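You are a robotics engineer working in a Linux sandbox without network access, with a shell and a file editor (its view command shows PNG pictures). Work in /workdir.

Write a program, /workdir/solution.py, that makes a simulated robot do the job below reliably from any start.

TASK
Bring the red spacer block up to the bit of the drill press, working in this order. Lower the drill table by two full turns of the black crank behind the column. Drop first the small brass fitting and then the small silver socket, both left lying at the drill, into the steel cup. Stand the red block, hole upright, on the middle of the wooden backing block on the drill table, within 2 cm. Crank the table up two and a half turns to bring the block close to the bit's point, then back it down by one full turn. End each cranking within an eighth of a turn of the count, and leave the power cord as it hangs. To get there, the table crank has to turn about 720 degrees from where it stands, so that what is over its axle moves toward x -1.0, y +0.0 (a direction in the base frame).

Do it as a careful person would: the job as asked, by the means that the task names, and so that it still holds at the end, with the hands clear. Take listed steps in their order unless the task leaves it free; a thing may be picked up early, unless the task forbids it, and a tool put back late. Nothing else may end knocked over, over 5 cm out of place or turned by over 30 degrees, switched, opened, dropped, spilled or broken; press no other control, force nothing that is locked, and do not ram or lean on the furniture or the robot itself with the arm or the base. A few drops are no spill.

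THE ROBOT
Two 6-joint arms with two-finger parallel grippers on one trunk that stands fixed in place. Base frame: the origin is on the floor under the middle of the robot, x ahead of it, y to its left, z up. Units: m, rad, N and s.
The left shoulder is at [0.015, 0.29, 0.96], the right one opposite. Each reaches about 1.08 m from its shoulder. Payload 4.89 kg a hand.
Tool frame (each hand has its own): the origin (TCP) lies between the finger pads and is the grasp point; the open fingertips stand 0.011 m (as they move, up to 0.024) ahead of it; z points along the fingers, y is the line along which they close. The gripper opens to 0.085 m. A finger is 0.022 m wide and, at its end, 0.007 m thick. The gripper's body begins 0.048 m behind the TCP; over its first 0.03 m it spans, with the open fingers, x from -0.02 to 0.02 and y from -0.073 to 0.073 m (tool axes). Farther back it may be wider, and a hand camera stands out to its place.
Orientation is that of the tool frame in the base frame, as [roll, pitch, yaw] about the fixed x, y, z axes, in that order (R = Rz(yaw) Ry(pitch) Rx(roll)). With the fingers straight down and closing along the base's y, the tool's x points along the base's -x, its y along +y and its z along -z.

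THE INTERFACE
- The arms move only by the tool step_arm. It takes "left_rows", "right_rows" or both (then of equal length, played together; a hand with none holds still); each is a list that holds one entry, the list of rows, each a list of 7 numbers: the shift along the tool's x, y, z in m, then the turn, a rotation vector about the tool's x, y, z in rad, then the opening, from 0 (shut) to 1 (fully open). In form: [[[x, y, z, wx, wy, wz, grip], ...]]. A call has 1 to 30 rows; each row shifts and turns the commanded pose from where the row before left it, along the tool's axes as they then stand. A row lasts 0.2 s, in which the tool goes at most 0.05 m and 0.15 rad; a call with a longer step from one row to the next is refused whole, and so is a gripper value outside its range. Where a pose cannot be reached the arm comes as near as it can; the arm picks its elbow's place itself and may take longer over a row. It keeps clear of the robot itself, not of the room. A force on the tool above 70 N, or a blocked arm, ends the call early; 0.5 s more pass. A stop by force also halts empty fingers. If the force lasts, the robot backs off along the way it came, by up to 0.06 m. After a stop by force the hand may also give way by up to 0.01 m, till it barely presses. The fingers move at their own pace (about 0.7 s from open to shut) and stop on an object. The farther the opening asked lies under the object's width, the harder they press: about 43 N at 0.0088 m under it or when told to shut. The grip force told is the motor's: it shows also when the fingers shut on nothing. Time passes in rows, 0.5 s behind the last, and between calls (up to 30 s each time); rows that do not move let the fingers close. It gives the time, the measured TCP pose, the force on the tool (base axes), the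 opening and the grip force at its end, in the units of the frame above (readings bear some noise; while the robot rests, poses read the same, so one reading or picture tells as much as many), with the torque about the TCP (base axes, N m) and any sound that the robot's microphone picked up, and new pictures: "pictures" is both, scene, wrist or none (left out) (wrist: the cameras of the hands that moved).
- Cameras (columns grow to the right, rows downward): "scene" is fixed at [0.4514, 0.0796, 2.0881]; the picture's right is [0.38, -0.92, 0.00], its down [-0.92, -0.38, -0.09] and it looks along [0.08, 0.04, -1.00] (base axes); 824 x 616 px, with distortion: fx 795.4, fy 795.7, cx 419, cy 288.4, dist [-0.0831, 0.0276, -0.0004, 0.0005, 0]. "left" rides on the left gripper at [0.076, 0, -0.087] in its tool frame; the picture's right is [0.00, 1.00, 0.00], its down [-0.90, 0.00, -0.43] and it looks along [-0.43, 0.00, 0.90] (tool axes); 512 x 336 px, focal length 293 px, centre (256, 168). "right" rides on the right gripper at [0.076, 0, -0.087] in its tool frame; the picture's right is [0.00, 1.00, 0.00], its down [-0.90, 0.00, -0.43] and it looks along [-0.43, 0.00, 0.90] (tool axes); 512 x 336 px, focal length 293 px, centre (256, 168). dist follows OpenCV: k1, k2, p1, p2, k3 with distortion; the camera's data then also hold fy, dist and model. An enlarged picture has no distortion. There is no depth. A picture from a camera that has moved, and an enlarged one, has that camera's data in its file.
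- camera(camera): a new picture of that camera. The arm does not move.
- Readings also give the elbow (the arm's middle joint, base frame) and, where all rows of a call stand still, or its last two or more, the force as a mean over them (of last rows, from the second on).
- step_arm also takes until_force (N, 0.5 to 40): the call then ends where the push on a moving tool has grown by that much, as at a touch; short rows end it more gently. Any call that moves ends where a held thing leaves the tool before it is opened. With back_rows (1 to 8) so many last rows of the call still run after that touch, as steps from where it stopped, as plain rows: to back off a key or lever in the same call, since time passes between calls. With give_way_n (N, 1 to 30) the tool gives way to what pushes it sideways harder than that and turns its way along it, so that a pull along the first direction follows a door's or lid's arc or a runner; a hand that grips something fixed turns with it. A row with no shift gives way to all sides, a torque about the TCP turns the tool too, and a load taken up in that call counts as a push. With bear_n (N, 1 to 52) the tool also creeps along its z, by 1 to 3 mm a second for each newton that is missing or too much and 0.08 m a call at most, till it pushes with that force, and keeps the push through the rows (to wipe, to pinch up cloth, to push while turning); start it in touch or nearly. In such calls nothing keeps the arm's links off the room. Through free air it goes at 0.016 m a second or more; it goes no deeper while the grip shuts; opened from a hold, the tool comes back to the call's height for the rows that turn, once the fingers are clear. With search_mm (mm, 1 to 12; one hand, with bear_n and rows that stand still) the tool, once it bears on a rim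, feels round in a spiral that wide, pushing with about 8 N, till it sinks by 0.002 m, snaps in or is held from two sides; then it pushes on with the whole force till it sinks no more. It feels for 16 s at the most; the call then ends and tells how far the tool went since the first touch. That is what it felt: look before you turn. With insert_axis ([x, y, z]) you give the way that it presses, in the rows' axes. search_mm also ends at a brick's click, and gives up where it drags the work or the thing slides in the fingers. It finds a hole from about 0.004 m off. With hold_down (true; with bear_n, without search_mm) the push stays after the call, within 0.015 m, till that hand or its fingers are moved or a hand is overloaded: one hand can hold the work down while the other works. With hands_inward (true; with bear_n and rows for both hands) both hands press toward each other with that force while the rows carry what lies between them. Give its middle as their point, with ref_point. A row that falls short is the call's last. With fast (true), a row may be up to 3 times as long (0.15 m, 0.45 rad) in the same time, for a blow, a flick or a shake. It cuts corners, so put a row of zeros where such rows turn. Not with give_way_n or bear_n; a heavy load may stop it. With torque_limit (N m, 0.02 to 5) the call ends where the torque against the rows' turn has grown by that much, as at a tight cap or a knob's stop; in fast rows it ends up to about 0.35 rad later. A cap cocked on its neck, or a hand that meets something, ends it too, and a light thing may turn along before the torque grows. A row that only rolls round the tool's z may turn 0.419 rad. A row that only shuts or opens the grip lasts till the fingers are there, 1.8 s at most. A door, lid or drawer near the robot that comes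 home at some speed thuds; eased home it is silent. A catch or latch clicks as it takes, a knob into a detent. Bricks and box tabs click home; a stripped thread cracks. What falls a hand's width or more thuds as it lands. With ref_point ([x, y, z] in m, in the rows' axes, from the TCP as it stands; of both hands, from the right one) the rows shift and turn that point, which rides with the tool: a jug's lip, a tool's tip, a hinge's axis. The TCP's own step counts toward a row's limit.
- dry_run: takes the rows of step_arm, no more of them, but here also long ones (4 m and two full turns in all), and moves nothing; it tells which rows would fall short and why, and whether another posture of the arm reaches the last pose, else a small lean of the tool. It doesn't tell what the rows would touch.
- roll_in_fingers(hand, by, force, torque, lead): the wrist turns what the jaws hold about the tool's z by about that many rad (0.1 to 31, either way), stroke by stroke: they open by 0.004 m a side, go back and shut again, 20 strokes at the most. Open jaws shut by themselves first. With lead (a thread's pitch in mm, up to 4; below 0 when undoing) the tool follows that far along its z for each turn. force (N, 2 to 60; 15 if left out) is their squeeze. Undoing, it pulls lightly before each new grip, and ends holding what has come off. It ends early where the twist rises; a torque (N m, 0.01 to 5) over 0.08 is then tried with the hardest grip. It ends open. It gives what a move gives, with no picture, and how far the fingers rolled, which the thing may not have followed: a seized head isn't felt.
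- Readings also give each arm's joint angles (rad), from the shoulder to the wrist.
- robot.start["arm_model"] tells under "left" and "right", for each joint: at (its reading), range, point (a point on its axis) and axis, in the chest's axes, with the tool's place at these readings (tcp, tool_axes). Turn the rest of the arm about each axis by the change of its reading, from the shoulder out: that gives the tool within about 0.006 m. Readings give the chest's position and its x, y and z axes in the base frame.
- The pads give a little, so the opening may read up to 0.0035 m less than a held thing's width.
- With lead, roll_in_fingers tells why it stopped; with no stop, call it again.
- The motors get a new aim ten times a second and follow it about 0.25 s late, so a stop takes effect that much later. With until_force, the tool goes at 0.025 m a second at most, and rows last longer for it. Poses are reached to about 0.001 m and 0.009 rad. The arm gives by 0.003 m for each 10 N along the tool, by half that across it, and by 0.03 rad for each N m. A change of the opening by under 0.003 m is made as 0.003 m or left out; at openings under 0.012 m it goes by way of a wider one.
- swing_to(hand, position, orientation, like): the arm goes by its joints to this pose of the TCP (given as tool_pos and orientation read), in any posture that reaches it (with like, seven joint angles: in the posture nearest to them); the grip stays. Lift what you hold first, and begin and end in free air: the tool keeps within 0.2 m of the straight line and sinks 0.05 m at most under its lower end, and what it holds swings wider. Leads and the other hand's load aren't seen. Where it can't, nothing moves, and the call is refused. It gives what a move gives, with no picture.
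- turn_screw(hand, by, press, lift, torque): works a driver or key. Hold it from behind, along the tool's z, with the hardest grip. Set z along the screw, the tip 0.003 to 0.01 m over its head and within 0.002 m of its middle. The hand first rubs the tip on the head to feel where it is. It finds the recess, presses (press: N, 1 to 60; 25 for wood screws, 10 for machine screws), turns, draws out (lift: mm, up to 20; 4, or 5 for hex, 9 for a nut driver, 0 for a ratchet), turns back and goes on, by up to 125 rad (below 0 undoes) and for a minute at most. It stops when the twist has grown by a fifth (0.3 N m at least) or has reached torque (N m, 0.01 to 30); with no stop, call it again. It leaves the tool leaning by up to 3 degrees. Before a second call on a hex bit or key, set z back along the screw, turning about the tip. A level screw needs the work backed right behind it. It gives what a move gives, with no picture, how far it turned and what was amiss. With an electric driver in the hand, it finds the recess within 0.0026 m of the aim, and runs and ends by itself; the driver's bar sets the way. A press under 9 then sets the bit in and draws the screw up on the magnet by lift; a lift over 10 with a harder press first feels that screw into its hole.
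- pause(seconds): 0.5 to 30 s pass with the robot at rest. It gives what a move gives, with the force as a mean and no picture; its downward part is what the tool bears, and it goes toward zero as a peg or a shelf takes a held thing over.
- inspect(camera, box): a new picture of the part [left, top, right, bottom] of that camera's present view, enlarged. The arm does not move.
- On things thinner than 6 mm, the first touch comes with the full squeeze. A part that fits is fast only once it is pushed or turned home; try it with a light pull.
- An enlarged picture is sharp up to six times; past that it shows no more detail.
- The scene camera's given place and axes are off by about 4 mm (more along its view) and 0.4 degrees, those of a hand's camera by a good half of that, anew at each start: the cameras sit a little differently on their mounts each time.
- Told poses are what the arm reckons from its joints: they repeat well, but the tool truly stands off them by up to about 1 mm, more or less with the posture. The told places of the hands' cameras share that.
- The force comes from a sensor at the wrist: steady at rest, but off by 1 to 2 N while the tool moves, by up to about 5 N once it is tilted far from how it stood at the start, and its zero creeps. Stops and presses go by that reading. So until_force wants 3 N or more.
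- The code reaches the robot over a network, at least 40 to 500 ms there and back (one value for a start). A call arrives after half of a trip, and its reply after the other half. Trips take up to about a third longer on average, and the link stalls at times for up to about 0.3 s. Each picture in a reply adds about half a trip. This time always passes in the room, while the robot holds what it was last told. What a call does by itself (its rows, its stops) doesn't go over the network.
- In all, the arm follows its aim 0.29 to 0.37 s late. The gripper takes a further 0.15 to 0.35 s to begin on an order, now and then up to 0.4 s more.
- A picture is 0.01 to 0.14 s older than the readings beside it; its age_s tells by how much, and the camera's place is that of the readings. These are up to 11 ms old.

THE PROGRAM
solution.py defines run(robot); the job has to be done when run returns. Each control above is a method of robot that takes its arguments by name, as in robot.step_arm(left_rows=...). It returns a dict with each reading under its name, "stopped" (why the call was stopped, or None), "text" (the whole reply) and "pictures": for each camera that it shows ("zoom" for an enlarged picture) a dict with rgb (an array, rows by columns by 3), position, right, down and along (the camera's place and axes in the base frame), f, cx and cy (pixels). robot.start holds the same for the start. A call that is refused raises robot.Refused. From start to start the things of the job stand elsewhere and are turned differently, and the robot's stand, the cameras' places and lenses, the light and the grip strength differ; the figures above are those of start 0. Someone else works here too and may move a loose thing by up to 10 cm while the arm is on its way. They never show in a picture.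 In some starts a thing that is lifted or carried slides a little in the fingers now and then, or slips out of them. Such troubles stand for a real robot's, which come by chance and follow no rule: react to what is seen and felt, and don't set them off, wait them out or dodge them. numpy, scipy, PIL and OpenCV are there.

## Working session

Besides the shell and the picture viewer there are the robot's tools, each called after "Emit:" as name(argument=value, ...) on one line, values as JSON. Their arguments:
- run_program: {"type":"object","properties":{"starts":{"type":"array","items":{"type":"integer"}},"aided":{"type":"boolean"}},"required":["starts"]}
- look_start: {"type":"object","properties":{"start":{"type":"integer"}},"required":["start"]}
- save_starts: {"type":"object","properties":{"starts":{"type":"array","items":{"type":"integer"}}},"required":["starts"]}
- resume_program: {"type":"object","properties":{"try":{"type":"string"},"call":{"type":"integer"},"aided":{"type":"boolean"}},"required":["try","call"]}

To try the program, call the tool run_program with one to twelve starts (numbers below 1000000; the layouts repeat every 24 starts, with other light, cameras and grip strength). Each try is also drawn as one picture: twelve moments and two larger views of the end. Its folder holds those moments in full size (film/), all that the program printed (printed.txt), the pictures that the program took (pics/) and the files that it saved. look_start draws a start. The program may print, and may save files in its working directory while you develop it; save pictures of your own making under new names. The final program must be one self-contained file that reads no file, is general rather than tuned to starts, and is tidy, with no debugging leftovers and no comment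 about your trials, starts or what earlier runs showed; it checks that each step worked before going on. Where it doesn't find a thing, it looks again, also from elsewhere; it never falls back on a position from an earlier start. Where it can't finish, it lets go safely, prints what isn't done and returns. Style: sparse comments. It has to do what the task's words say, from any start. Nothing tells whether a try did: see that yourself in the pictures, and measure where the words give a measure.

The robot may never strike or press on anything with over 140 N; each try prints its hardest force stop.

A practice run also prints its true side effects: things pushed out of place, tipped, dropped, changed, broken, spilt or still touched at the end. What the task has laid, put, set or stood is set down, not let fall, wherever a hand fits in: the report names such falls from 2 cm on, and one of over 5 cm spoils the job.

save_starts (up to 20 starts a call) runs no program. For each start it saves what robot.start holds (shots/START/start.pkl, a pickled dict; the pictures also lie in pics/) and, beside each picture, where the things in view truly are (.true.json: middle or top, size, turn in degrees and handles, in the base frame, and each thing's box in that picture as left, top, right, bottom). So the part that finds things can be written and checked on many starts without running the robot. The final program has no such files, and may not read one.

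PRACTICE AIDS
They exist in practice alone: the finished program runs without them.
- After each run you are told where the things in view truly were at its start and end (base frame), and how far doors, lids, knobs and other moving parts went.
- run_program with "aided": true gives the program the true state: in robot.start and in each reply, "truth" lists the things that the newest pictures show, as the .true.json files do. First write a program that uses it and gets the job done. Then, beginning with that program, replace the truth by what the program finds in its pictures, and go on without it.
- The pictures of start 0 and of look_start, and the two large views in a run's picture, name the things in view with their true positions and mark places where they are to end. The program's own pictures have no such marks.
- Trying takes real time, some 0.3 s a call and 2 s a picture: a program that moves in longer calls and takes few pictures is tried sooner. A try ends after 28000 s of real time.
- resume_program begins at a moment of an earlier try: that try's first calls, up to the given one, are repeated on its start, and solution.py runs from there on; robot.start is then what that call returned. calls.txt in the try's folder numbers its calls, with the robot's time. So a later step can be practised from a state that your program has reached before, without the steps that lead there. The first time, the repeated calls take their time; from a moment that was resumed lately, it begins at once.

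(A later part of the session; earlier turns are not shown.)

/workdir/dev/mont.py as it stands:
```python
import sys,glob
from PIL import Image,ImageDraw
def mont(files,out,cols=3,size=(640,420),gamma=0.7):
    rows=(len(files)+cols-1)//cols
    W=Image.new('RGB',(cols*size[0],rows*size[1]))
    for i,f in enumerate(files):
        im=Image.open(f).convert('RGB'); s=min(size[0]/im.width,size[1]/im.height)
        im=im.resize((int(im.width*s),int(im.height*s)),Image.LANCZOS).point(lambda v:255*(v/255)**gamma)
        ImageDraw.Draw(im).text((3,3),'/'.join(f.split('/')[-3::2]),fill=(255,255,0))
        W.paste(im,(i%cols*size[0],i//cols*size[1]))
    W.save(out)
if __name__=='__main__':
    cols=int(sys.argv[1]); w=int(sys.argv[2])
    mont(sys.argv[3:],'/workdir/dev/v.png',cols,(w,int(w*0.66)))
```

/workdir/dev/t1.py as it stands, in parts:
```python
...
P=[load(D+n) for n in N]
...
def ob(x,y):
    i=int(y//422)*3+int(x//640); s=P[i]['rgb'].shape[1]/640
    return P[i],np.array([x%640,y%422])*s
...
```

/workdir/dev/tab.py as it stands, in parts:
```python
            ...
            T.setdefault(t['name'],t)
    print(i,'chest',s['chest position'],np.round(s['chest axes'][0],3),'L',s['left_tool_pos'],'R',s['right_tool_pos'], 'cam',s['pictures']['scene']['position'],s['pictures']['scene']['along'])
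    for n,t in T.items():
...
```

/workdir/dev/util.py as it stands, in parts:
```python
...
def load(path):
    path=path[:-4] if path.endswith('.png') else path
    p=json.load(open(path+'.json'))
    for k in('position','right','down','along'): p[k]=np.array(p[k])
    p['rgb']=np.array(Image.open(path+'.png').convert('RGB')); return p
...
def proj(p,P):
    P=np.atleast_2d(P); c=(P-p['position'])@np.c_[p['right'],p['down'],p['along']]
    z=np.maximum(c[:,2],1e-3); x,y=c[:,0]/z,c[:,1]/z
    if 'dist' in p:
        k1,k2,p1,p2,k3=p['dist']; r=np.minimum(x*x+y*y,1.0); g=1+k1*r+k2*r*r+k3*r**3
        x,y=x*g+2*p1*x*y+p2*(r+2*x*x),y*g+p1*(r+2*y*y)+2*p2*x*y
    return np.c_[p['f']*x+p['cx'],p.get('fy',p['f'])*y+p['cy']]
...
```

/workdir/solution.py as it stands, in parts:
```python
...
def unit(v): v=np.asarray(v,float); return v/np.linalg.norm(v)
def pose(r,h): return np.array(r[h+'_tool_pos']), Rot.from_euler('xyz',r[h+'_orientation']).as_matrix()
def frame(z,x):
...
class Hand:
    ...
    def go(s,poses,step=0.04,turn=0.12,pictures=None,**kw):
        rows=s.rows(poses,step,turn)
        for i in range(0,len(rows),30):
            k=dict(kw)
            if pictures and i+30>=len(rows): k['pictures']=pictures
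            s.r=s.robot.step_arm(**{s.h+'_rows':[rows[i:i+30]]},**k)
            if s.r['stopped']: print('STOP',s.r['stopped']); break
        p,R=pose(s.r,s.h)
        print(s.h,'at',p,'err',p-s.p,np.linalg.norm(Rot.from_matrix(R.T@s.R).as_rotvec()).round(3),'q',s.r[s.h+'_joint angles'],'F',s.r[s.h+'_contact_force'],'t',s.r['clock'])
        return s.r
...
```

View /workdir/dev/v.png

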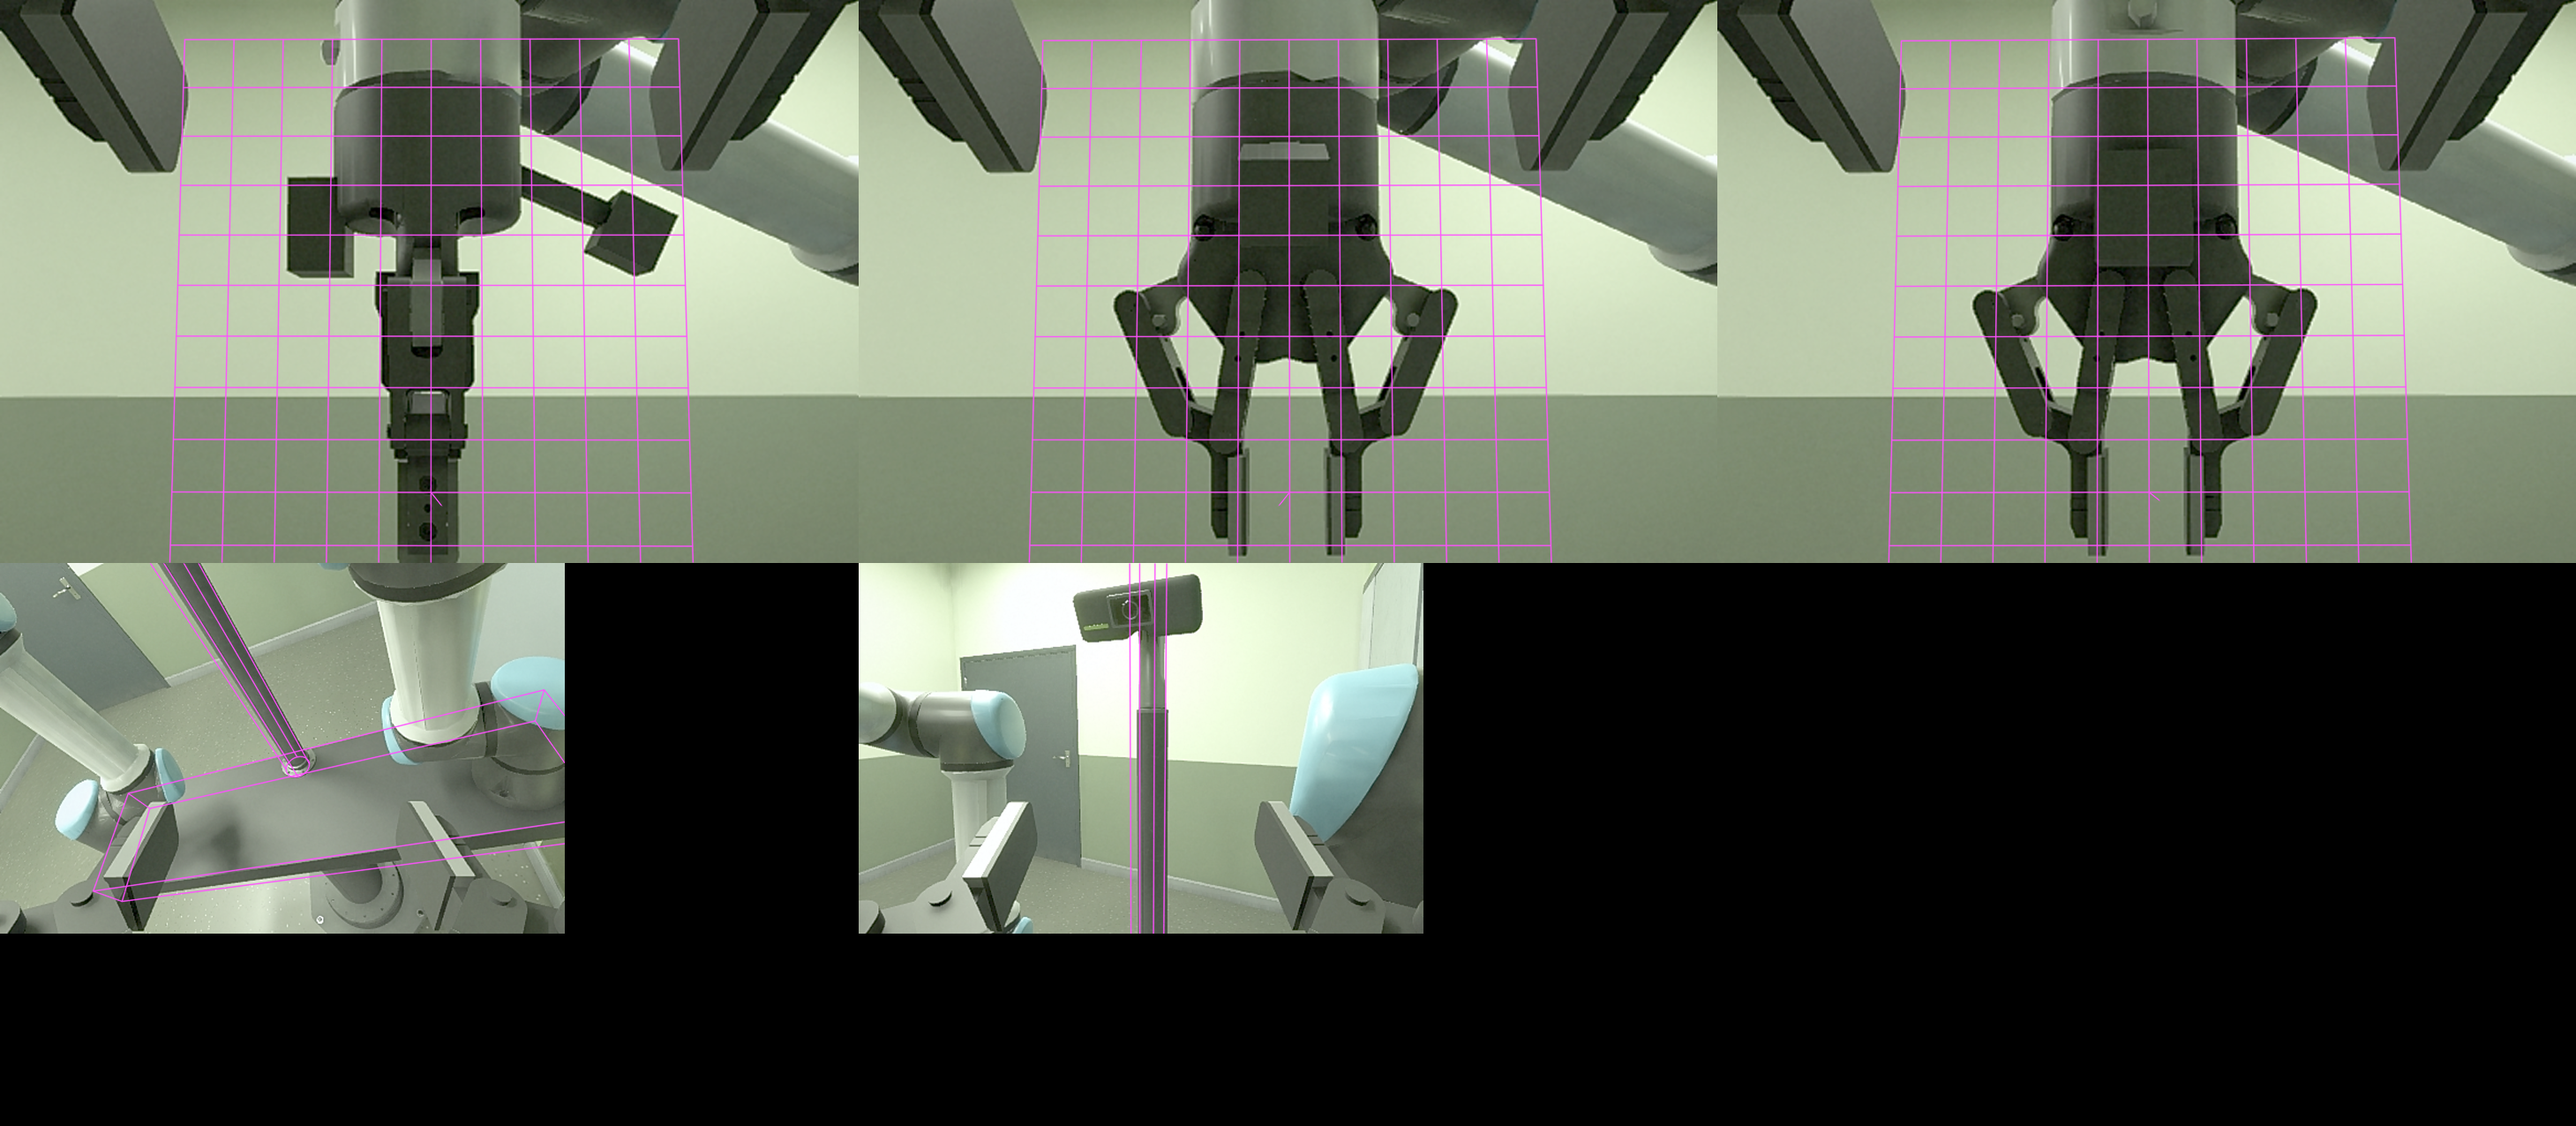

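```bash
cd /workdir; mkdir -p src
cat > src/10_geometry.py <<'E'
"""Drill press job: lower the table, clear two parts into the cup, set the spacer under the bit, raise the table.

Plans are made in the drill's frame: origin on the floor under the middle of the backing block,
y toward the column, z up. Heights of things on the table are given for the table's first level.
"""
import itertools
from dataclasses import dataclass, replace

import cv2
import numpy as np
from scipy import ndimage, optimize
from scipy.spatial.transform import Rotation

UP = np.array([0.0, 0.0, 1.0])
TURN = 2 * np.pi
rad = np.radians

TABLE_TOP, WOOD_TOP = 1.093, 1.131
TABLE_LOW, TABLE_HIGH = np.array([-0.149, -0.141]), np.array([0.157, 0.159])
BIT, BIT_TIP, BIT_RADIUS = np.array([0.004, -0.001]), 1.170, 0.005
COLUMN = np.array([0.004, 0.219])
AXLE, CRANK_RADIUS, HANDLE_RADIUS = np.array([-0.016, 0.387, 1.07]), 0.08, 0.011
LEAD = 0.015
SIZES = {'wood': (0.16, 0.21, 0.038), 'cup': (0.072, 0.072, 0.075), 'fitting': (0.044, 0.015, 0.013),
         'socket': (0.023, 0.023, 0.028), 'block': (0.04, 0.04, 0.025)}
CUP_FOOT, CUP_RIM = 0.031, 0.035

FULL_OPEN, TOOL_LENGTH, FINGER_REACH = 0.085, 0.242, 0.0245
CAMERA_AT = np.array([0.076, 0.0, -0.087])
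CAMERA_PITCH = rad(25.4)


class Failure(Exception):
    """A step can't be done."""


def turn_about(axis, angle):
    angle = np.asarray(angle, float)
    i, j = (axis + 1) % 3, (axis + 2) % 3
    m = np.zeros(angle.shape + (3, 3))
    m[..., axis, axis] = 1
    m[..., i, i] = m[..., j, j] = np.cos(angle)
    m[..., j, i] = np.sin(angle)
    m[..., i, j] = -np.sin(angle)
    return m


def wrap(angle, period=TURN):
    return (angle + period / 2) % period - period / 2


def length(v):
    return np.sqrt((np.asarray(v) ** 2).sum(-1))


def flat(heading):
    return np.stack([np.cos(heading), np.sin(heading), np.zeros_like(heading)], -1)


def attitude(heading, tilt, roll):
    """Tool axes with the fingers `tilt` below level; roll 0 has the hand's camera on top."""
    ahead = np.array([[0.0, 0, 1], [0, -1, 0], [1, 0, 0]])
    return turn_about(2, heading) @ turn_about(1, tilt) @ ahead @ turn_about(2, roll)


def poses_of(states):
    """States are rows of x, y, z, heading, tilt, roll."""
    states = np.atleast_2d(states)
    return states[:, :3], attitude(*states[:, 3:].T)


def shifted(state, shift):
    return state + np.concatenate([shift, np.zeros_like(shift)], -1)


def subdivide(points, scale, step):
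    out = [points[0][None]]
    for a, b in zip(points[:-1], points[1:]):
        n = max(1, int(np.ceil(length((b - a) * scale) / step)))
        out.append(np.linspace(a, b, n + 1)[1:])
    return np.concatenate(out)


@dataclass
class Thing:
    """A loose thing; `foot` is the height of what it stands on, for the table's first level."""
    kind: str
    xy: np.ndarray
    yaw: float = 0.0
    foot: float = WOOD_TOP
    tipped: bool = False

    @property
    def size(self):
        a, b, c = SIZES[self.kind]
        return np.array((c, b, a) if self.tipped else (a, b, c))

    def centre(self, level):
        return np.array([*self.xy, self.foot + level + self.size[2] / 2])

    def balls(self, level):
        radius = min(self.size.min() / 2 + 0.001, 0.007)
        spans = [np.linspace(radius - s / 2, s / 2 - radius, int(np.ceil(s / 0.016))) for s in self.size]
        grid = np.array(list(itertools.product(*spans))) * (self.size > 0.016)
        return np.c_[grid @ turn_about(2, self.yaw).T + self.centre(level), np.full(len(grid), radius + 0.001)]


def box_distance(p, low, high):
    d = np.abs(p - np.add(low, high) / 2) - np.subtract(high, low) / 2
    return length(np.maximum(d, 0)) + np.minimum(d.max(-1), 0)


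def post_distance(p, xy, radius, bottom, top):
    side = length(p[..., :2] - xy) - radius
    end = np.maximum(bottom - p[..., 2], p[..., 2] - top)
    return np.hypot(np.maximum(side, 0), np.maximum(end, 0)) + np.minimum(np.maximum(side, end), 0)


def cup_distance(p, xy, foot):
    height = SIZES['cup'][2]
    r, z = length(p[..., :2] - xy), p[..., 2] - foot
    along = np.clip(z / height, 0, 1)
    wall = np.hypot(r - (CUP_FOOT + (CUP_RIM - CUP_FOOT) * along), z - along * height)
    return wall - 0.0015


class Site:
    """Where the drill stands, how its crank is turned and what lies on its table."""

    BOXES = [((-0.075, -0.055, 1.455), (0.085, 0.30, 1.69)),      # head
             ((-0.04, -0.095, 1.52), (0.05, 0.0, 1.69)),          # switch
             ((-0.125, -0.135, 1.66), (0.135, 0.5, 2.1)),         # belt cover
             ((0.03, -0.08, 1.38), (0.12, -0.02, 1.69)),          # depth stop
             ((0.09, -0.12, 1.32), (0.20, 0.22, 1.69)),           # feed levers
             ((0.11, 0.25, 0.5), (0.30, 0.65, 1.5)),              # power cord
             ((0.02, 0.27, 1.335), (0.15, 0.42, 1.46)),           # motor lead
             ((-3.0, 0.635, 0.0), (3.0, 1.5, 3.0))]               # wall
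    POSTS = [(BIT, BIT_RADIUS, BIT_TIP, 1.3), (BIT, 0.027, 1.29, 1.4), (BIT, 0.042, 1.385, 1.42),
             (BIT, 0.062, 1.405, 1.69), (COLUMN, 0.044, 0.0, 1.5), (COLUMN, 0.052, 1.2, 1.242),
             (np.array([0.004, 0.38]), 0.082, 1.44, 1.69)]

    def __init__(self, xy, yaw):
        self.place(xy, yaw)
        self.crank = 0.0
        self.things = {'wood': Thing('wood', np.zeros(2), 0.0, TABLE_TOP)}
        self.surveyed = False

    def place(self, xy, yaw):
        self.origin, self.yaw, self.axes = np.array([*xy, 0.0]), yaw, turn_about(2, yaw)

    @property
    def level(self):
        return LEAD * self.crank / TURN

    def to_base(self, p):
        return p @ self.axes.T + self.origin

    def from_base(self, p):
        return (p - self.origin) @ self.axes

    def handle(self, angle):
        angle = np.asarray(angle, float)
        return AXLE + np.stack([-CRANK_RADIUS * np.sin(angle), np.zeros_like(angle),
                                LEAD * angle / TURN - CRANK_RADIUS * np.cos(angle)], -1)

    def distance(self, p, skip=(), sink=0.0, near=0.08):
        """Distance of points from all but the things in `skip`, with table and wood taken `sink` lower."""
        level, x = self.level, AXLE[0]
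        boxes = self.BOXES + [((*TABLE_LOW - 0.003, 1.0 + level), (*TABLE_HIGH + 0.003, TABLE_TOP + level - sink))]
        if 'handle' in skip:
            boxes.append(((x - 0.09, 0.25, 0.94), (x + 0.09, 0.334, 1.17)))
        else:
            ends = np.array([self.handle(self.crank), AXLE + UP * level])
            boxes.append(((ends[:, 0].min() - 0.02, 0.25, ends[:, 2].min() - 0.02),
                          (ends[:, 0].max() + 0.02, 0.402, ends[:, 2].max() + 0.02)))
        if not self.surveyed and 'unseen' not in skip:
            boxes.append(((-0.15, -0.14, 1.0), (0.15, 0.15, WOOD_TOP + level + 0.03)))
            boxes.append(((-0.08, -0.11, 1.0), (0.1, 0.12, WOOD_TOP + level + 0.08)))
        d = np.full(p.shape[:-1], 1.0)
        low, high = p.reshape(-1, 3).min(0) - near, p.reshape(-1, 3).max(0) + near
        for a, b in boxes:
            if (a < high).all() and (b > low).all():
                d = np.minimum(d, box_distance(p, a, b))
        for xy, radius, bottom, top in self.POSTS + [(COLUMN, 0.062, 0.92 + level, 1.087 + level)]:
            if ((*xy - radius, bottom) < high).all() and ((*xy + radius, top) > low).all():
                d = np.minimum(d, post_distance(p, xy, radius, bottom, top))
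        for name, thing in self.things.items():
            centre, half = thing.centre(level), thing.size / 2
            if name in skip or (centre - length(half) > high).any() or (centre + length(half) < low).any():
                continue
            if thing.kind == 'cup':
                d = np.minimum(d, cup_distance(p, thing.xy, thing.foot + level))
            else:
                top = half - UP * sink * (thing.kind == 'wood')
                d = np.minimum(d, box_distance((p - centre) @ turn_about(2, thing.yaw), -half, top))
        return d


def gripper_balls(width):
    """Balls (x, y, z, radius in the tool frame) that cover the gripper, its camera and the flange."""
    half = width / 2
    tip = np.sqrt(0.0575 ** 2 - (half - 0.0057) ** 2) - 0.0328
    spread = (width - 0.03) / 0.055
    knee, knuckle = np.array([0.062 + 0.005 * spread, -0.075 - 0.017 * spread]), np.array([half + 0.026, tip - 0.052])
    finger = [(x, half + 0.0035, tip - z, 0.004) for x in (-0.0075, 0, 0.0075) for z in (0.0035, 0.011, 0.02, 0.03)]
    finger += [(x, half + 0.007, tip - z, 0.007) for x in (-0.005, 0.005) for z in (0.013, 0.024, 0.035)]
    finger += [(x, *yz, 0.009) for x in (-0.011, 0.011)
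               for yz in np.linspace((half + 0.008, tip - 0.046), (0.013, -0.07), 4)]
    finger += [(x, *knuckle, 0.008) for x in (-0.006, 0.006)]
    finger += [(0, *yz, 0.009) for yz in np.linspace(knuckle, knee, 5)[1:]]
    finger += [(0, 0.046, -0.079, 0.012), (0, 0.014, -0.068, 0.018), (0, 0.022, -0.088, 0.021)]
    finger += [(-0.044, 0.007, z, 0.015) for z in (-0.095, -0.113)] + [(0.081, 0.004, -0.101, 0.017)]
    body = [(*(0.024 * flat(a)[:2]), -0.113, 0.015) for a in np.arange(8) * TURN / 8]
    body += [(0.045, 0, -0.119, 0.008), (0.058, 0, -0.113, 0.008)]
    body += [(0, 0, z, 0.044) for z in (-0.145, -0.175, -0.21, -0.242, -0.265)]
    return np.concatenate([finger, np.array(finger) * (1, -1, 1, 1), body])


class Arm:
    """Kinematics of one six-joint arm, with its present posture and commanded pose."""

    UPPER, FORE, SIDEWAYS, WRIST = 0.425, 0.392, 0.134, 0.1
    JOINTS = [0, 1, 3, 4, 5, 6]
    LINK_RADII = np.repeat([0.075, 0.065, 0.072, 0.055, 0.052], [2, 6, 3, 8, 6])

    def __init__(self, name, start):
        model = start['arm_model'][name]
        self.name, self.side = name, 1 if name == 'right' else -1
        self.base = np.add(start['chest position'], model['point'][0])
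        self.low, self.high = (np.array(model['range'])[self.JOINTS] + (0.11, -0.11)).T
        self.low[2] = 0.28
        self.rest_axes = np.array([[-1.0, 0, 0], [0, 0, self.side], [0, self.side, 0]])
        self.read(start)
        self.aim = self.pose
        self.opening = self.width

    def read(self, reply):
        self.q = np.array(reply[self.name + '_joint angles'])[self.JOINTS]
        self.pose = (np.array(reply[self.name + '_tool_pos']),
                     Rotation.from_euler('xyz', reply[self.name + '_orientation']).as_matrix())
        self.width = reply[self.name + '_width']
        self.force = np.array(reply[self.name + '_contact_force'])

    def forward(self, q):
        """Tool positions, tool axes and the middles of the balls that cover the links."""
        q = np.atleast_2d(q)
        yaw, pitch = self.side * q[:, 0], q[:, 1] + q[:, 2] - q[:, 3]
        out, inward = flat(yaw), self.side * flat(yaw + np.pi / 2)

        def ray(angle):
            return np.sin(angle)[:, None] * out + np.cos(angle)[:, None] * UP

        upper, fore, wrist = ray(q[:, 1]), ray(q[:, 1] + q[:, 2]), ray(pitch + np.pi / 2)
        elbow = self.base + self.UPPER * upper
        hand = elbow + self.FORE * fore
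        axes = (turn_about(2, yaw) @ turn_about(1, pitch) @ turn_about(0, -self.side * q[:, 4])
                @ turn_about(1, q[:, 5]) @ self.rest_axes)
        position = hand + self.SIDEWAYS * inward + self.WRIST * wrist + TOOL_LENGTH * axes[:, :, 2]
        links = [self.base + s * inward for s in (0.0, 0.15)]
        links += [self.base + 0.138 * inward + s * upper for s in np.linspace(0.07, 0.36, 6)]
        links += [elbow + s * inward for s in (0.155, 0.08, 0.007)]
        links += [elbow + 0.007 * inward + s * fore for s in np.linspace(0.06, 0.35, 8)]
        links += [hand + s * inward for s in (-0.015, 0.035, 0.085)]
        links += [hand + self.SIDEWAYS * inward + s * wrist for s in (-0.022, 0.015, 0.055)]
        return position, axes, np.stack(links, 1)

    def inverse(self, position, axes, flip):
        """Joint angles with the wrist on side `flip` (1 or -1); nan where there are none."""
        w = position - TOOL_LENGTH * axes[:, :, 2] - self.base
        with np.errstate(invalid='ignore'):
            reach = np.sqrt(w[:, 0] ** 2 + w[:, 1] ** 2 - self.SIDEWAYS ** 2)
            yaw = np.arctan2(w[:, 1], w[:, 0]) - np.arctan2(self.side * self.SIDEWAYS, reach)
            m = turn_about(2, -yaw) @ axes @ self.rest_axes.T
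            sign = -self.side * flip
            pitch = np.arctan2(sign * m[:, 0, 1], sign * m[:, 2, 1])
            x, z = reach - self.WRIST * np.cos(pitch), w[:, 2] + self.WRIST * np.sin(pitch)
            elbow = np.arccos((x * x + z * z - self.UPPER ** 2 - self.FORE ** 2) / (2 * self.UPPER * self.FORE))
            lift = np.arctan2(x, z) - np.arctan2(self.FORE * np.sin(elbow), self.UPPER + self.FORE * np.cos(elbow))
            middle = (self.low[3] + self.high[3]) / 2
            q = np.stack([wrap(self.side * yaw), lift, elbow, middle + wrap(lift + elbow - pitch - middle),
                          flip * np.arccos(np.clip(m[:, 1, 1], -1, 1)),
                          np.arctan2(sign * m[:, 1, 0], -sign * m[:, 1, 2])], 1)
        q[~self.allows(q) | (reach < 0.1)] = np.nan
        return q

    def allows(self, q):
        return ((q > self.low) & (q < self.high)).all(-1) & (np.abs(np.sin(q[..., 4])) > 0.24)

    @property
    def flip(self):
        return 1 if self.q[4] > 0 else -1

    def coarse_balls(self, position, axes, links):
        hand = np.array([(0, 0, -0.25, 0.055), (0, 0, -0.19, 0.05), (0, 0, -0.12, 0.06), (0.08, 0, -0.1, 0.03),
                         (0, 0.035, -0.06, 0.05), (0, -0.035, -0.06, 0.05), (0, 0, -0.01, 0.06)])
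        points = position[:, None] + hand[:, :3] @ axes.transpose(0, 2, 1)
        return np.concatenate([links, points], 1), np.concatenate([self.LINK_RADII, hand[:, 3]])
E
cat > src/20_planning.py <<'E'


JOINT_SCALE = np.array([0.7, 0.7, 0.5, 0.3, 0.27, 0.1])
STATE_SCALE = np.array([1, 1, 1, 0.2, 0.2, 0.1])


def find_route(start, goal, is_free, low, high, scale, step, rounds, rng):
    """Corner points from start to goal by two random trees, then shortened; None if none is found."""

    def advance(a, b):
        points = subdivide([a, b], scale, step)[1:]
        free = is_free(points)
        return points[:len(points) if free.all() else max(free.argmin() - 1, 0)], free.all()

    if advance(start, goal)[1]:
        return [start, goal]
    trees = [([start], [-1]), ([goal], [-1])]

    def grow(tree, target, most):
        nodes, parents = tree
        gaps = length((np.array(nodes) - target) * scale)
        k = gaps.argmin()
        points, whole = advance(nodes[k], nodes[k] + (target - nodes[k]) * min(1, most / max(gaps[k], 1e-9)))
        if len(points):
            nodes.append(points[-1])
            parents.append(k)
        return len(points) > 0, whole

    def branch(tree):
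        k, points = len(tree[0]) - 1, []
        while k >= 0:
            points.append(tree[0][k])
            k = tree[1][k]
        return points

    for i in range(rounds):
        mine, other = trees[i % 2], trees[1 - i % 2]
        spread = rng.choice([0.03, 0.1, 0.3])
        target = np.clip(mine[0][rng.integers(len(mine[0]))] + rng.normal(size=len(start)) * spread / scale, low, high)
        if grow(mine, target, 20 * step)[0] and grow(other, mine[0][-1], np.inf)[1]:
            break
    else:
        return None
    route = branch(trees[0])[::-1] + branch(trees[1])[1:]
    for _ in range(40):
        if len(route) < 3:
            break
        i, j = np.sort(rng.choice(len(route) - 1, 2, replace=False))
        a, b = (route[k] + (route[k + 1] - route[k]) * rng.random() for k in (i, j))
        if advance(a, b)[1]:
            route = route[:i + 1] + [a, b] + route[j + 1:]
    pruned, k = [start], 0
    while k < len(route) - 1:
        k = next(j for j in range(len(route) - 1, k, -1) if j == k + 1 or advance(route[k], route[j])[1])
        pruned.append(route[k])
    return pruned


@dataclass
class Hand:
    """An arm in one wrist posture, with an opening and a load (balls in the tool frame), for planning."""
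    site: Site
    arm: Arm
    flip: int
    width: float
    load: np.ndarray = None
    skip: tuple = ()
    sink: float = 0.0
    other: Arm = None

    def joints(self, position, axes):
        return self.arm.inverse(self.site.to_base(position), self.site.axes @ axes, self.flip)

    def room_at(self, q):
        """Clearance of each posture; -1 where the arm can't take it."""
        q = np.atleast_2d(q)
        room = np.full(len(q), -1.0)
        balls = gripper_balls(self.width)
        if self.load is not None:
            balls = np.concatenate([balls, self.load])
        valid = np.flatnonzero(self.arm.allows(q))
        for rows in np.array_split(valid, len(valid) // 400 + 1) if len(valid) else []:
            position, axes, links = self.arm.forward(q[rows])
            points = position[:, None] + balls[:, :3] @ axes.transpose(0, 2, 1)
            gaps = [self.site.distance(self.site.from_base(points), self.skip, self.sink) - balls[:, 3],
                    self.site.distance(self.site.from_base(links), self.skip, near=0.14) - Arm.LINK_RADII]
            points, radii = self.arm.coarse_balls(position, axes, links)
            gaps.append(box_distance(points[:, 4:], (-0.15, -0.56, 0.0), (0.18, 0.56, 0.81)) - radii[4:])
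            gaps.append(post_distance(points, (-0.07, 0), 0.04, 0.0, 1.5) - radii)
            gaps.append(box_distance(points, (-0.13, -0.13, 1.48), (0.02, 0.13, 1.72)) - radii)
            pairs = [(points[:, 19:], radii[19:], points[:, :9], radii[:9]),
                     (points[:, 27:], radii[27:], points[:, 9:19], radii[9:19] - 0.02)]
            if self.other is not None:
                pairs.append((points, radii + 0.01, *self.other.coarse_balls(*self.other.forward(self.other.q))))
            for a, ra, b, rb in pairs:
                gaps.append((length(a[:, :, None] - b[:, None]) - rb).min(2) - ra)
            room[rows] = np.minimum(np.concatenate(gaps, 1).min(1), 0.06)
        return room

    def room(self, states):
        return self.room_at(self.joints(*poses_of(states)))

    def room_along(self, position, axes):
        q = self.joints(position, axes)
        if np.isnan(q).any() or np.abs(np.diff(q, axis=0)).max(initial=0) > 0.6:
            return -1.0
        return self.room_at(q).min()

    def room_through(self, states):
        return self.room_along(*poses_of(subdivide(states, STATE_SCALE, 0.006)))

    def margin_test(self, ends, margin):
        """Postures pass with `margin` of room, or less close to a tighter end of the way."""
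        rooms, places = self.room_at(ends) - 0.001, self.arm.forward(ends)[0]

        def passes(q):
            away = length(self.arm.forward(np.nan_to_num(q))[0][:, None] - places)
            return self.room_at(q) > np.minimum(margin, (rooms + 0.1 * away).min(1))
        return passes

    def joint_route(self, start, goal, rng):
        low, high = self.arm.low.copy(), self.arm.high.copy()
        low[4], high[4] = sorted((0.25 * self.flip, 2.85 * self.flip))
        for margin, rounds in ((0.035, 150), (0.02, 500), (0.01, 1500)):
            route = find_route(start, goal, self.margin_test(np.array([start, goal]), margin),
                               low, high, JOINT_SCALE, 0.012, rounds, rng)
            if route:
                return route
        return None

    def carry_route(self, start, goal, low, high, rng):
        """A way between two states that keeps within the given bounds."""
        ends = self.joints(*poses_of([start, goal]))
        low, high = np.minimum(low, np.minimum(start, goal)), np.maximum(high, np.maximum(start, goal))
        for margin, rounds in ((0.012, 150), (0.007, 300)):
            passes = self.margin_test(ends, margin)
            route = find_route(start, goal, lambda s: passes(self.joints(*poses_of(s))),
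                               low, high, STATE_SCALE, 0.005, rounds, rng)
            if route and self.room_through(route) > 0:
                return route
        return None
E
cat > dev/lib.py <<'E'
import glob,pickle,json,numpy as np,time
np.set_printoptions(precision=4,suppress=True,linewidth=170)
exec(compile(''.join(open(f).read() for f in sorted(glob.glob('/workdir/src/*.py'))),'/workdir/dev/_all.py','exec'))
open('/workdir/dev/_all.py','w').write(''.join(open(f).read() for f in sorted(glob.glob('/workdir/src/*.py'))))
NAMES={'brass union':'fitting','oil cup':'cup','socket':'socket','spacer block':'block'}
def start_of(i): return pickle.load(open(f'/workdir/shots/{i}/start.pkl','rb'))
def truth_of(i):
    T={}
    for c in ['scene','left','right']:
        for t in json.load(open(f'/workdir/shots/{i}/pics/000_{c}.true.json'))['things']: T.setdefault(t['name'],t)
    return T
def site_of(i):
    T=truth_of(i); w=T['wooden backing block']; s=Site(w['centre'][:2],rad(w['yaw']-90))
    for n,k in NAMES.items():
        t=T[n]; s.things[k]=Thing(k,s.from_base(np.array(t['centre']))[:2],rad(t['yaw'])-s.yaw,t['foot_top_z'][0])
    s.surveyed=True
    return s
E
cat > dev/t4.py <<'E'
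exec(open('/workdir/dev/lib.py').read())
st=start_of(0)
for n in('left','right'):
    a=Arm(n,st); p,R,L=a.forward(a.q); print(p-a.pose[0],np.abs(R-a.pose[1]).max(),a.inverse(p,R,1)-a.q,a.inverse(p,R,-1))
# crank feasibility
def crank_poses(site,angles,pitches,lean,roll):
    R=turn_about(1,pitches)@attitude(-lean,0,roll)
    return site.handle(angles),R
for i in (0,1,5,7,16,23):
    s=site_of(i); st=start_of(i); out=[]
    t=time.time()
    for n in('left','right'):
      a=Arm(n,st)
      for flip in(1,-1):
        H=Hand(s,a,flip,0.034,skip=('handle',))
        for roll in(np.pi/2,-np.pi/2):
          for lean in(4,10,16,22):
            for b0 in(-20,0,10,20,30,40,50):
                th=rad(np.arange(0,360,15)); rooms=[]
                A=np.r_[th,th[::-1],th]; B=rad(b0+np.r_[np.full(24,-35),np.zeros(24),np.full(24,35)])
                p,R=crank_poses(s,A,B,rad(lean),roll); q=H.joints(p,R)
                if np.isnan(q).any(): continue
                r=H.room_at(q).min()
                if r>0.004: out.append((n,flip,int(np.sign(roll)),lean,b0,round(r,3),np.abs(np.sin(q[:,4])).min().round(2),np.ptp(q[:,3]).round(1)))
    out.sort(key=lambda o:-o[5]); print(i,len(out),time.time()-t)
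    for f in(1,-1): print('   ',[tuple(map(str,o)) for o in out if o[1]==f][:4])
E
python3 dev/t4.py | tr -d "'"
```

```text
[[-0.0001 -0.0003  0.0002]] 0.0005926598910735735 [[-0.  0. -0.  0.  0. -0.]] [[nan nan nan nan nan nan]]
[[-0.0004 -0.     -0.    ]] 0.0006414341192266426 [[ 0. -0.  0.  0.  0.  0.]] [[nan nan nan nan nan nan]]
0 0 0.4433121681213379
    []
    []
1 0 0.4279673099517822
    []
    []
5 2 0.45622777938842773
    [(left, 1, -1, 10, 30, 0.01, 0.76, 2.5)]
    [(left, -1, -1, 10, -20, 0.004, 0.78, 2.6)]
7 1 0.37784528732299805
    [(left, 1, -1, 10, 30, 0.005, 0.92, 2.4)]
    []
16 0 0.17450594902038574
    []
    []
23 0 0.1086273193359375
    []
    []
```

```bash
cd /workdir; cat > dev/t4.py <<'E'
exec(open('/workdir/dev/lib.py').read())
def crank_poses(site,angles,pitches,lean,roll):
    R=turn_about(1,pitches)@attitude(-lean,0,roll)
    return site.handle(angles),R
for i in (1,7,16,23):
    s=site_of(i); st=start_of(i)
    a=Arm('left',st)
    for flip in(1,-1):
        H=Hand(s,a,flip,0.034,skip=('handle',))
        print(i,flip)
        for b in(-40,-20,0,20,40,60,80):
            th=rad(np.arange(0,360,45))
            p,R=crank_poses(s,th,rad(np.full(8,b)),rad(10),-np.pi/2); q=H.joints(p,R)
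            print('  ',b,H.room_at(q).round(3),q[0].round(2))
E
python3 dev/t4.py | tr -d "'"
```

```text
1 1
   -40 [-0.007 -0.009 -0.009 -1.    -1.    -1.    -1.    -1.   ] [-0.26  1.11  1.83 -1.02  1.2  -1.4 ]
   -20 [-1.    -1.    -1.    -1.     0.001  0.001  0.001 -1.   ] [nan nan nan nan nan nan]
   0 [0.012 0.014 0.016 0.014 0.012 0.01  0.009 0.01 ] [-0.3   0.72  2.29  4.58  1.1  -1.57]
   20 [0.011 0.026 0.029 0.026 0.016 0.011 0.011 0.011] [-0.29  0.42  2.37  3.98  1.13 -1.68]
   40 [0.011 0.032 0.034 0.032 0.027 0.022 0.011 0.011] [-0.26  0.19  2.28  3.3   1.2  -1.75]
   60 [0.011 0.013 0.028 0.032 0.028 0.025 0.011 0.011] [-0.22  0.12  2.08  2.68  1.29 -1.77]
   80 [ 0.011  0.011  0.012  0.028 -0.018 -0.028 -0.031  0.011] [-0.19  0.2   1.81  2.15  1.37 -1.76]
1 -1
   -40 [0.013 0.032 0.034 0.032 0.011 0.011 0.011 0.011] [-0.26  0.65  2.32  2.15 -1.2   1.75]
   -20 [0.011 0.026 0.029 0.026 0.011 0.011 0.011 0.011] [-0.29  0.35  2.36  1.53 -1.13  1.68]
   0 [0.012 0.014 0.016 0.014 0.012 0.01  0.009 0.01 ] [-0.3   0.16  2.24  0.83 -1.1   1.57]
   20 [0.001 0.001 0.001 0.001 0.001 0.001 0.001 0.001] [-0.29  0.13  2.02  0.2  -1.13  1.46]
   40 [-0.007 -0.009 -0.009 -0.009 -0.007 -0.006 -0.006 -0.006] [-0.26  0.23  1.75 -0.33 -1.2   1.4 ]
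   60 [-0.011 -0.013 -0.013 -1.    -1.    -1.    -1.    -0.009] [-0.22  0.41  1.44 -0.81 -1.29  1.37]
   80 [-1.    -1.    -1.    -1.    -0.027 -1.    -0.084 -1.   ] [nan nan nan nan nan nan]
7 1
   -40 [-1.    -1.    -1.    -1.    -0.004 -0.003 -0.003 -0.003] [nan nan nan nan nan nan]
   -20 [0.001 0.001 0.001 0.001 0.001 0.001 0.001 0.001] [-0.18  1.12  1.46  4.52  1.22 -1.5 ]
   0 [0.008 0.008 0.009 0.008 0.008 0.007 0.007 0.007] [-0.19  0.9   1.68  4.16  1.21 -1.57]
   20 [0.011 0.015 0.016 0.015 0.014 0.011 0.011 0.011] [-0.18  0.7   1.77  3.67  1.22 -1.64]
   40 [0.011 0.02  0.021 0.02  0.018 0.017 0.011 0.011] [-0.17  0.57  1.69  3.11  1.27 -1.69]
   60 [0.011 0.013 0.023 0.022 0.02  0.019 0.011 0.011] [-0.15  0.55  1.48  2.52  1.32 -1.71]
   80 [ 0.011  0.011  0.012  0.021 -0.018 -0.028 -0.031  0.011] [-0.14  0.66  1.13  1.94  1.37 -1.71]
7 -1
   -40 [0.013 0.02  0.021 0.02  0.011 0.011 0.011 0.011] [-0.17  0.85  1.72  1.72 -1.27  1.69]
   -20 [0.011 0.015 0.016 0.015 0.011 0.011 0.011 0.011] [-0.18  0.66  1.76  1.21 -1.22  1.64]
   0 [0.008 0.008 0.009 0.008 0.008 0.007 0.007 0.007] [-0.19  0.55  1.65  0.63 -1.21  1.57]
   20 [0.001 0.001 0.001 0.001 0.001 0.001 0.001 0.001] [-0.18  0.57  1.4   0.03 -1.22  1.5 ]
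   40 [-0.004 -0.005 -0.005 -0.005 -0.004 -1.    -1.    -0.003] [-0.17  0.71  1.02 -0.56 -1.27  1.46]
   60 [-1. -1. -1. -1. -1. -1. -1. -1.] [nan nan nan nan nan nan]
   80 [-1. -1. -1. -1. -1. -1. -1. -1.] [nan nan nan nan nan nan]
16 1
   -40 [-1.    -1.    -1.    -1.    -1.    -0.007 -1.    -1.   ] [nan nan nan nan nan nan]
   -20 [ 0.011 -1.    -1.     0.016  0.011  0.011  0.011  0.011] [-1.82  1.27  0.97  4.63  0.48 -0.88]
   0 [ 0.013  0.037 -1.     0.037  0.013  0.011  0.011  0.011] [-1.84  1.03  1.36  3.97  0.34 -1.57]
   20 [0.011 0.037 0.037 0.037 0.016 0.011 0.011 0.011] [-1.82  0.74  1.6   3.1   0.48 -2.26]
   40 [0.011 0.032 0.037 0.037 0.037 0.022 0.011 0.011] [-1.77  0.61  1.51  2.53  0.76 -2.46]
   60 [0.011 0.013 0.028 0.037 0.037 0.036 0.011 0.009] [-1.7   0.62  1.28  2.09  1.05 -2.48]
   80 [ 0.011  0.011  0.012  0.028 -0.018 -1.    -1.     0.011] [-1.62  0.74  0.94  1.68  1.32 -2.42]
16 -1
   -40 [0.013 0.032 0.037 0.032 0.011 0.011 0.011 0.011] [-1.77  0.98  1.55  2.12 -0.76  2.46]
   -20 [0.011 0.037 0.037 0.037 0.011 0.011 0.011 0.011] [-1.82  0.78  1.61  1.63 -0.48  2.26]
   0 [ 0.013  0.037 -1.     0.037  0.013  0.011  0.011  0.011] [-1.84  0.74  1.33  0.49 -0.34  1.57]
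   20 [ 0.011  0.016  0.017  0.016  0.016 -1.    -1.     0.011] [-1.82  0.89  0.9  -0.59 -0.48  0.88]
   40 [-1. -1. -1. -1. -1. -1. -1. -1.] [nan nan nan nan nan nan]
   60 [-1. -1. -1. -1. -1. -1. -1. -1.] [nan nan nan nan nan nan]
   80 [-1. -1. -1. -1. -1. -1. -1. -1.] [nan nan nan nan nan nan]
23 1
   -40 [-1.    -0.007 -0.008 -0.007 -1.    -1.    -1.    -1.   ] [nan nan nan nan nan nan]
   -20 [ 0.001  0.001  0.001  0.001  0.001 -1.    -1.    -1.   ] [ 0.54  1.45  0.65  4.04  1.16 -1.48]
   0 [0.01  0.011 0.011 0.011 0.01  0.009 0.009 0.009] [ 0.53  1.18  1.02  3.77  1.14 -1.57]
   20 [0.011 0.02  0.021 0.02  0.016 0.011 0.011 0.011] [ 0.54  1.    1.14  3.33  1.16 -1.66]
   40 [0.011 0.027 0.028 0.027 0.025 0.022 0.011 0.011] [ 0.55  0.91  1.05  2.79  1.22 -1.73]
   60 [ 0.011  0.013  0.028  0.03  -1.    -1.    -1.    -1.   ] [ 0.57  0.98  0.71  2.17  1.29 -1.77]
   80 [-1.     0.011  0.012 -1.    -1.    -1.    -1.    -1.   ] [nan nan nan nan nan nan]
23 -1
   -40 [0.013 0.027 0.028 0.027 0.011 0.011 0.011 0.011] [ 0.55  1.12  1.08  1.38 -1.22  1.73]
   -20 [0.011 0.02  0.021 0.02  0.011 0.011 0.011 0.011] [ 0.54  0.97  1.14  0.91 -1.16  1.66]
   0 [ 0.01   0.011  0.011  0.011  0.01  -1.    -1.     0.009] [ 0.53  0.92  0.98  0.33 -1.14  1.57]
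   20 [ 0.001  0.001  0.001  0.001 -1.    -1.    -1.    -1.   ] [ 0.54  1.05  0.53 -0.36 -1.16  1.48]
   40 [-1. -1. -1. -1. -1. -1. -1. -1.] [nan nan nan nan nan nan]
   60 [-1. -1. -1. -1. -1. -1. -1. -1.] [nan nan nan nan nan nan]
   80 [-1. -1. -1. -1. -1. -1. -1. -1.] [nan nan nan nan nan nan]
```

```bash
cd /workdir; cat > dev/t1b.py <<'E'
exec(open('dev/t1.py').read().split("print(P[9]")[0])
T('mark',(536,913),(1174,1019),(1817,1021),(561,105))
# cord: intersect rays with planes from two views
for q in [(352,880),(330,985),(310,1080),(297,1170)]:
    p,uv=ob(*q); d=ray(p,uv)[0]; ts=np.linspace(0.3,0.9,601); X=p['position']+ts[:,None]*d
    c=np.array([(1113-640,1290-1266),(1100-640,1340-1266),(1093-640,1375-1266),(1086-640,1430-1266),(1080-640,1490-1266),(1075-640,1540-1266),(1070-640,1620-1266)])*0.8
    uv=proj(P[10],X); e=np.abs(np.interp(uv[:,1],c[:,1],c[:,0])-uv[:,0]); print('cord',X[e.argmin()]-O,e.min())
E
python3 dev/t1b.py
```

```text
mark [-0.2042  0.4016  1.2014] [np.float64(75.4), np.float64(345.0), np.float64(302.1), np.float64(114.3)]
cord [0.1586 0.3555 0.9636] 0.041913171926239556
cord [0.1171 0.3173 1.1454] 0.07553306505974433
cord [0.0643 0.2873 1.2884] 0.05988840625235525
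cord [0.0195 0.2715 1.4007] 0.009064660103433653
```

```bash
cd /workdir; cat > dev/t1b.py <<'E'
exec(open('dev/t1.py').read().split("print(P[9]")[0])
A=[];b=[]
for q in [(529,1050),(1807,1050),(552,210),(1171,1050),(1200,100)]:
    p,uv=ob(*q); d=ray(p,uv)[0][:2]; n=np.array([-d[1],d[0]])/np.linalg.norm(d); A.append(n);b.append(n@(p['position']-O)[:2])
x=np.linalg.lstsq(np.array(A),np.array(b),rcond=None)[0]; print(x,np.array(A)@x-b)
E
python3 dev/t1b.py
```

```text
[0.1576 0.6503] [ 0.0014  0.0017  0.0016 -0.0032 -0.0015]
```

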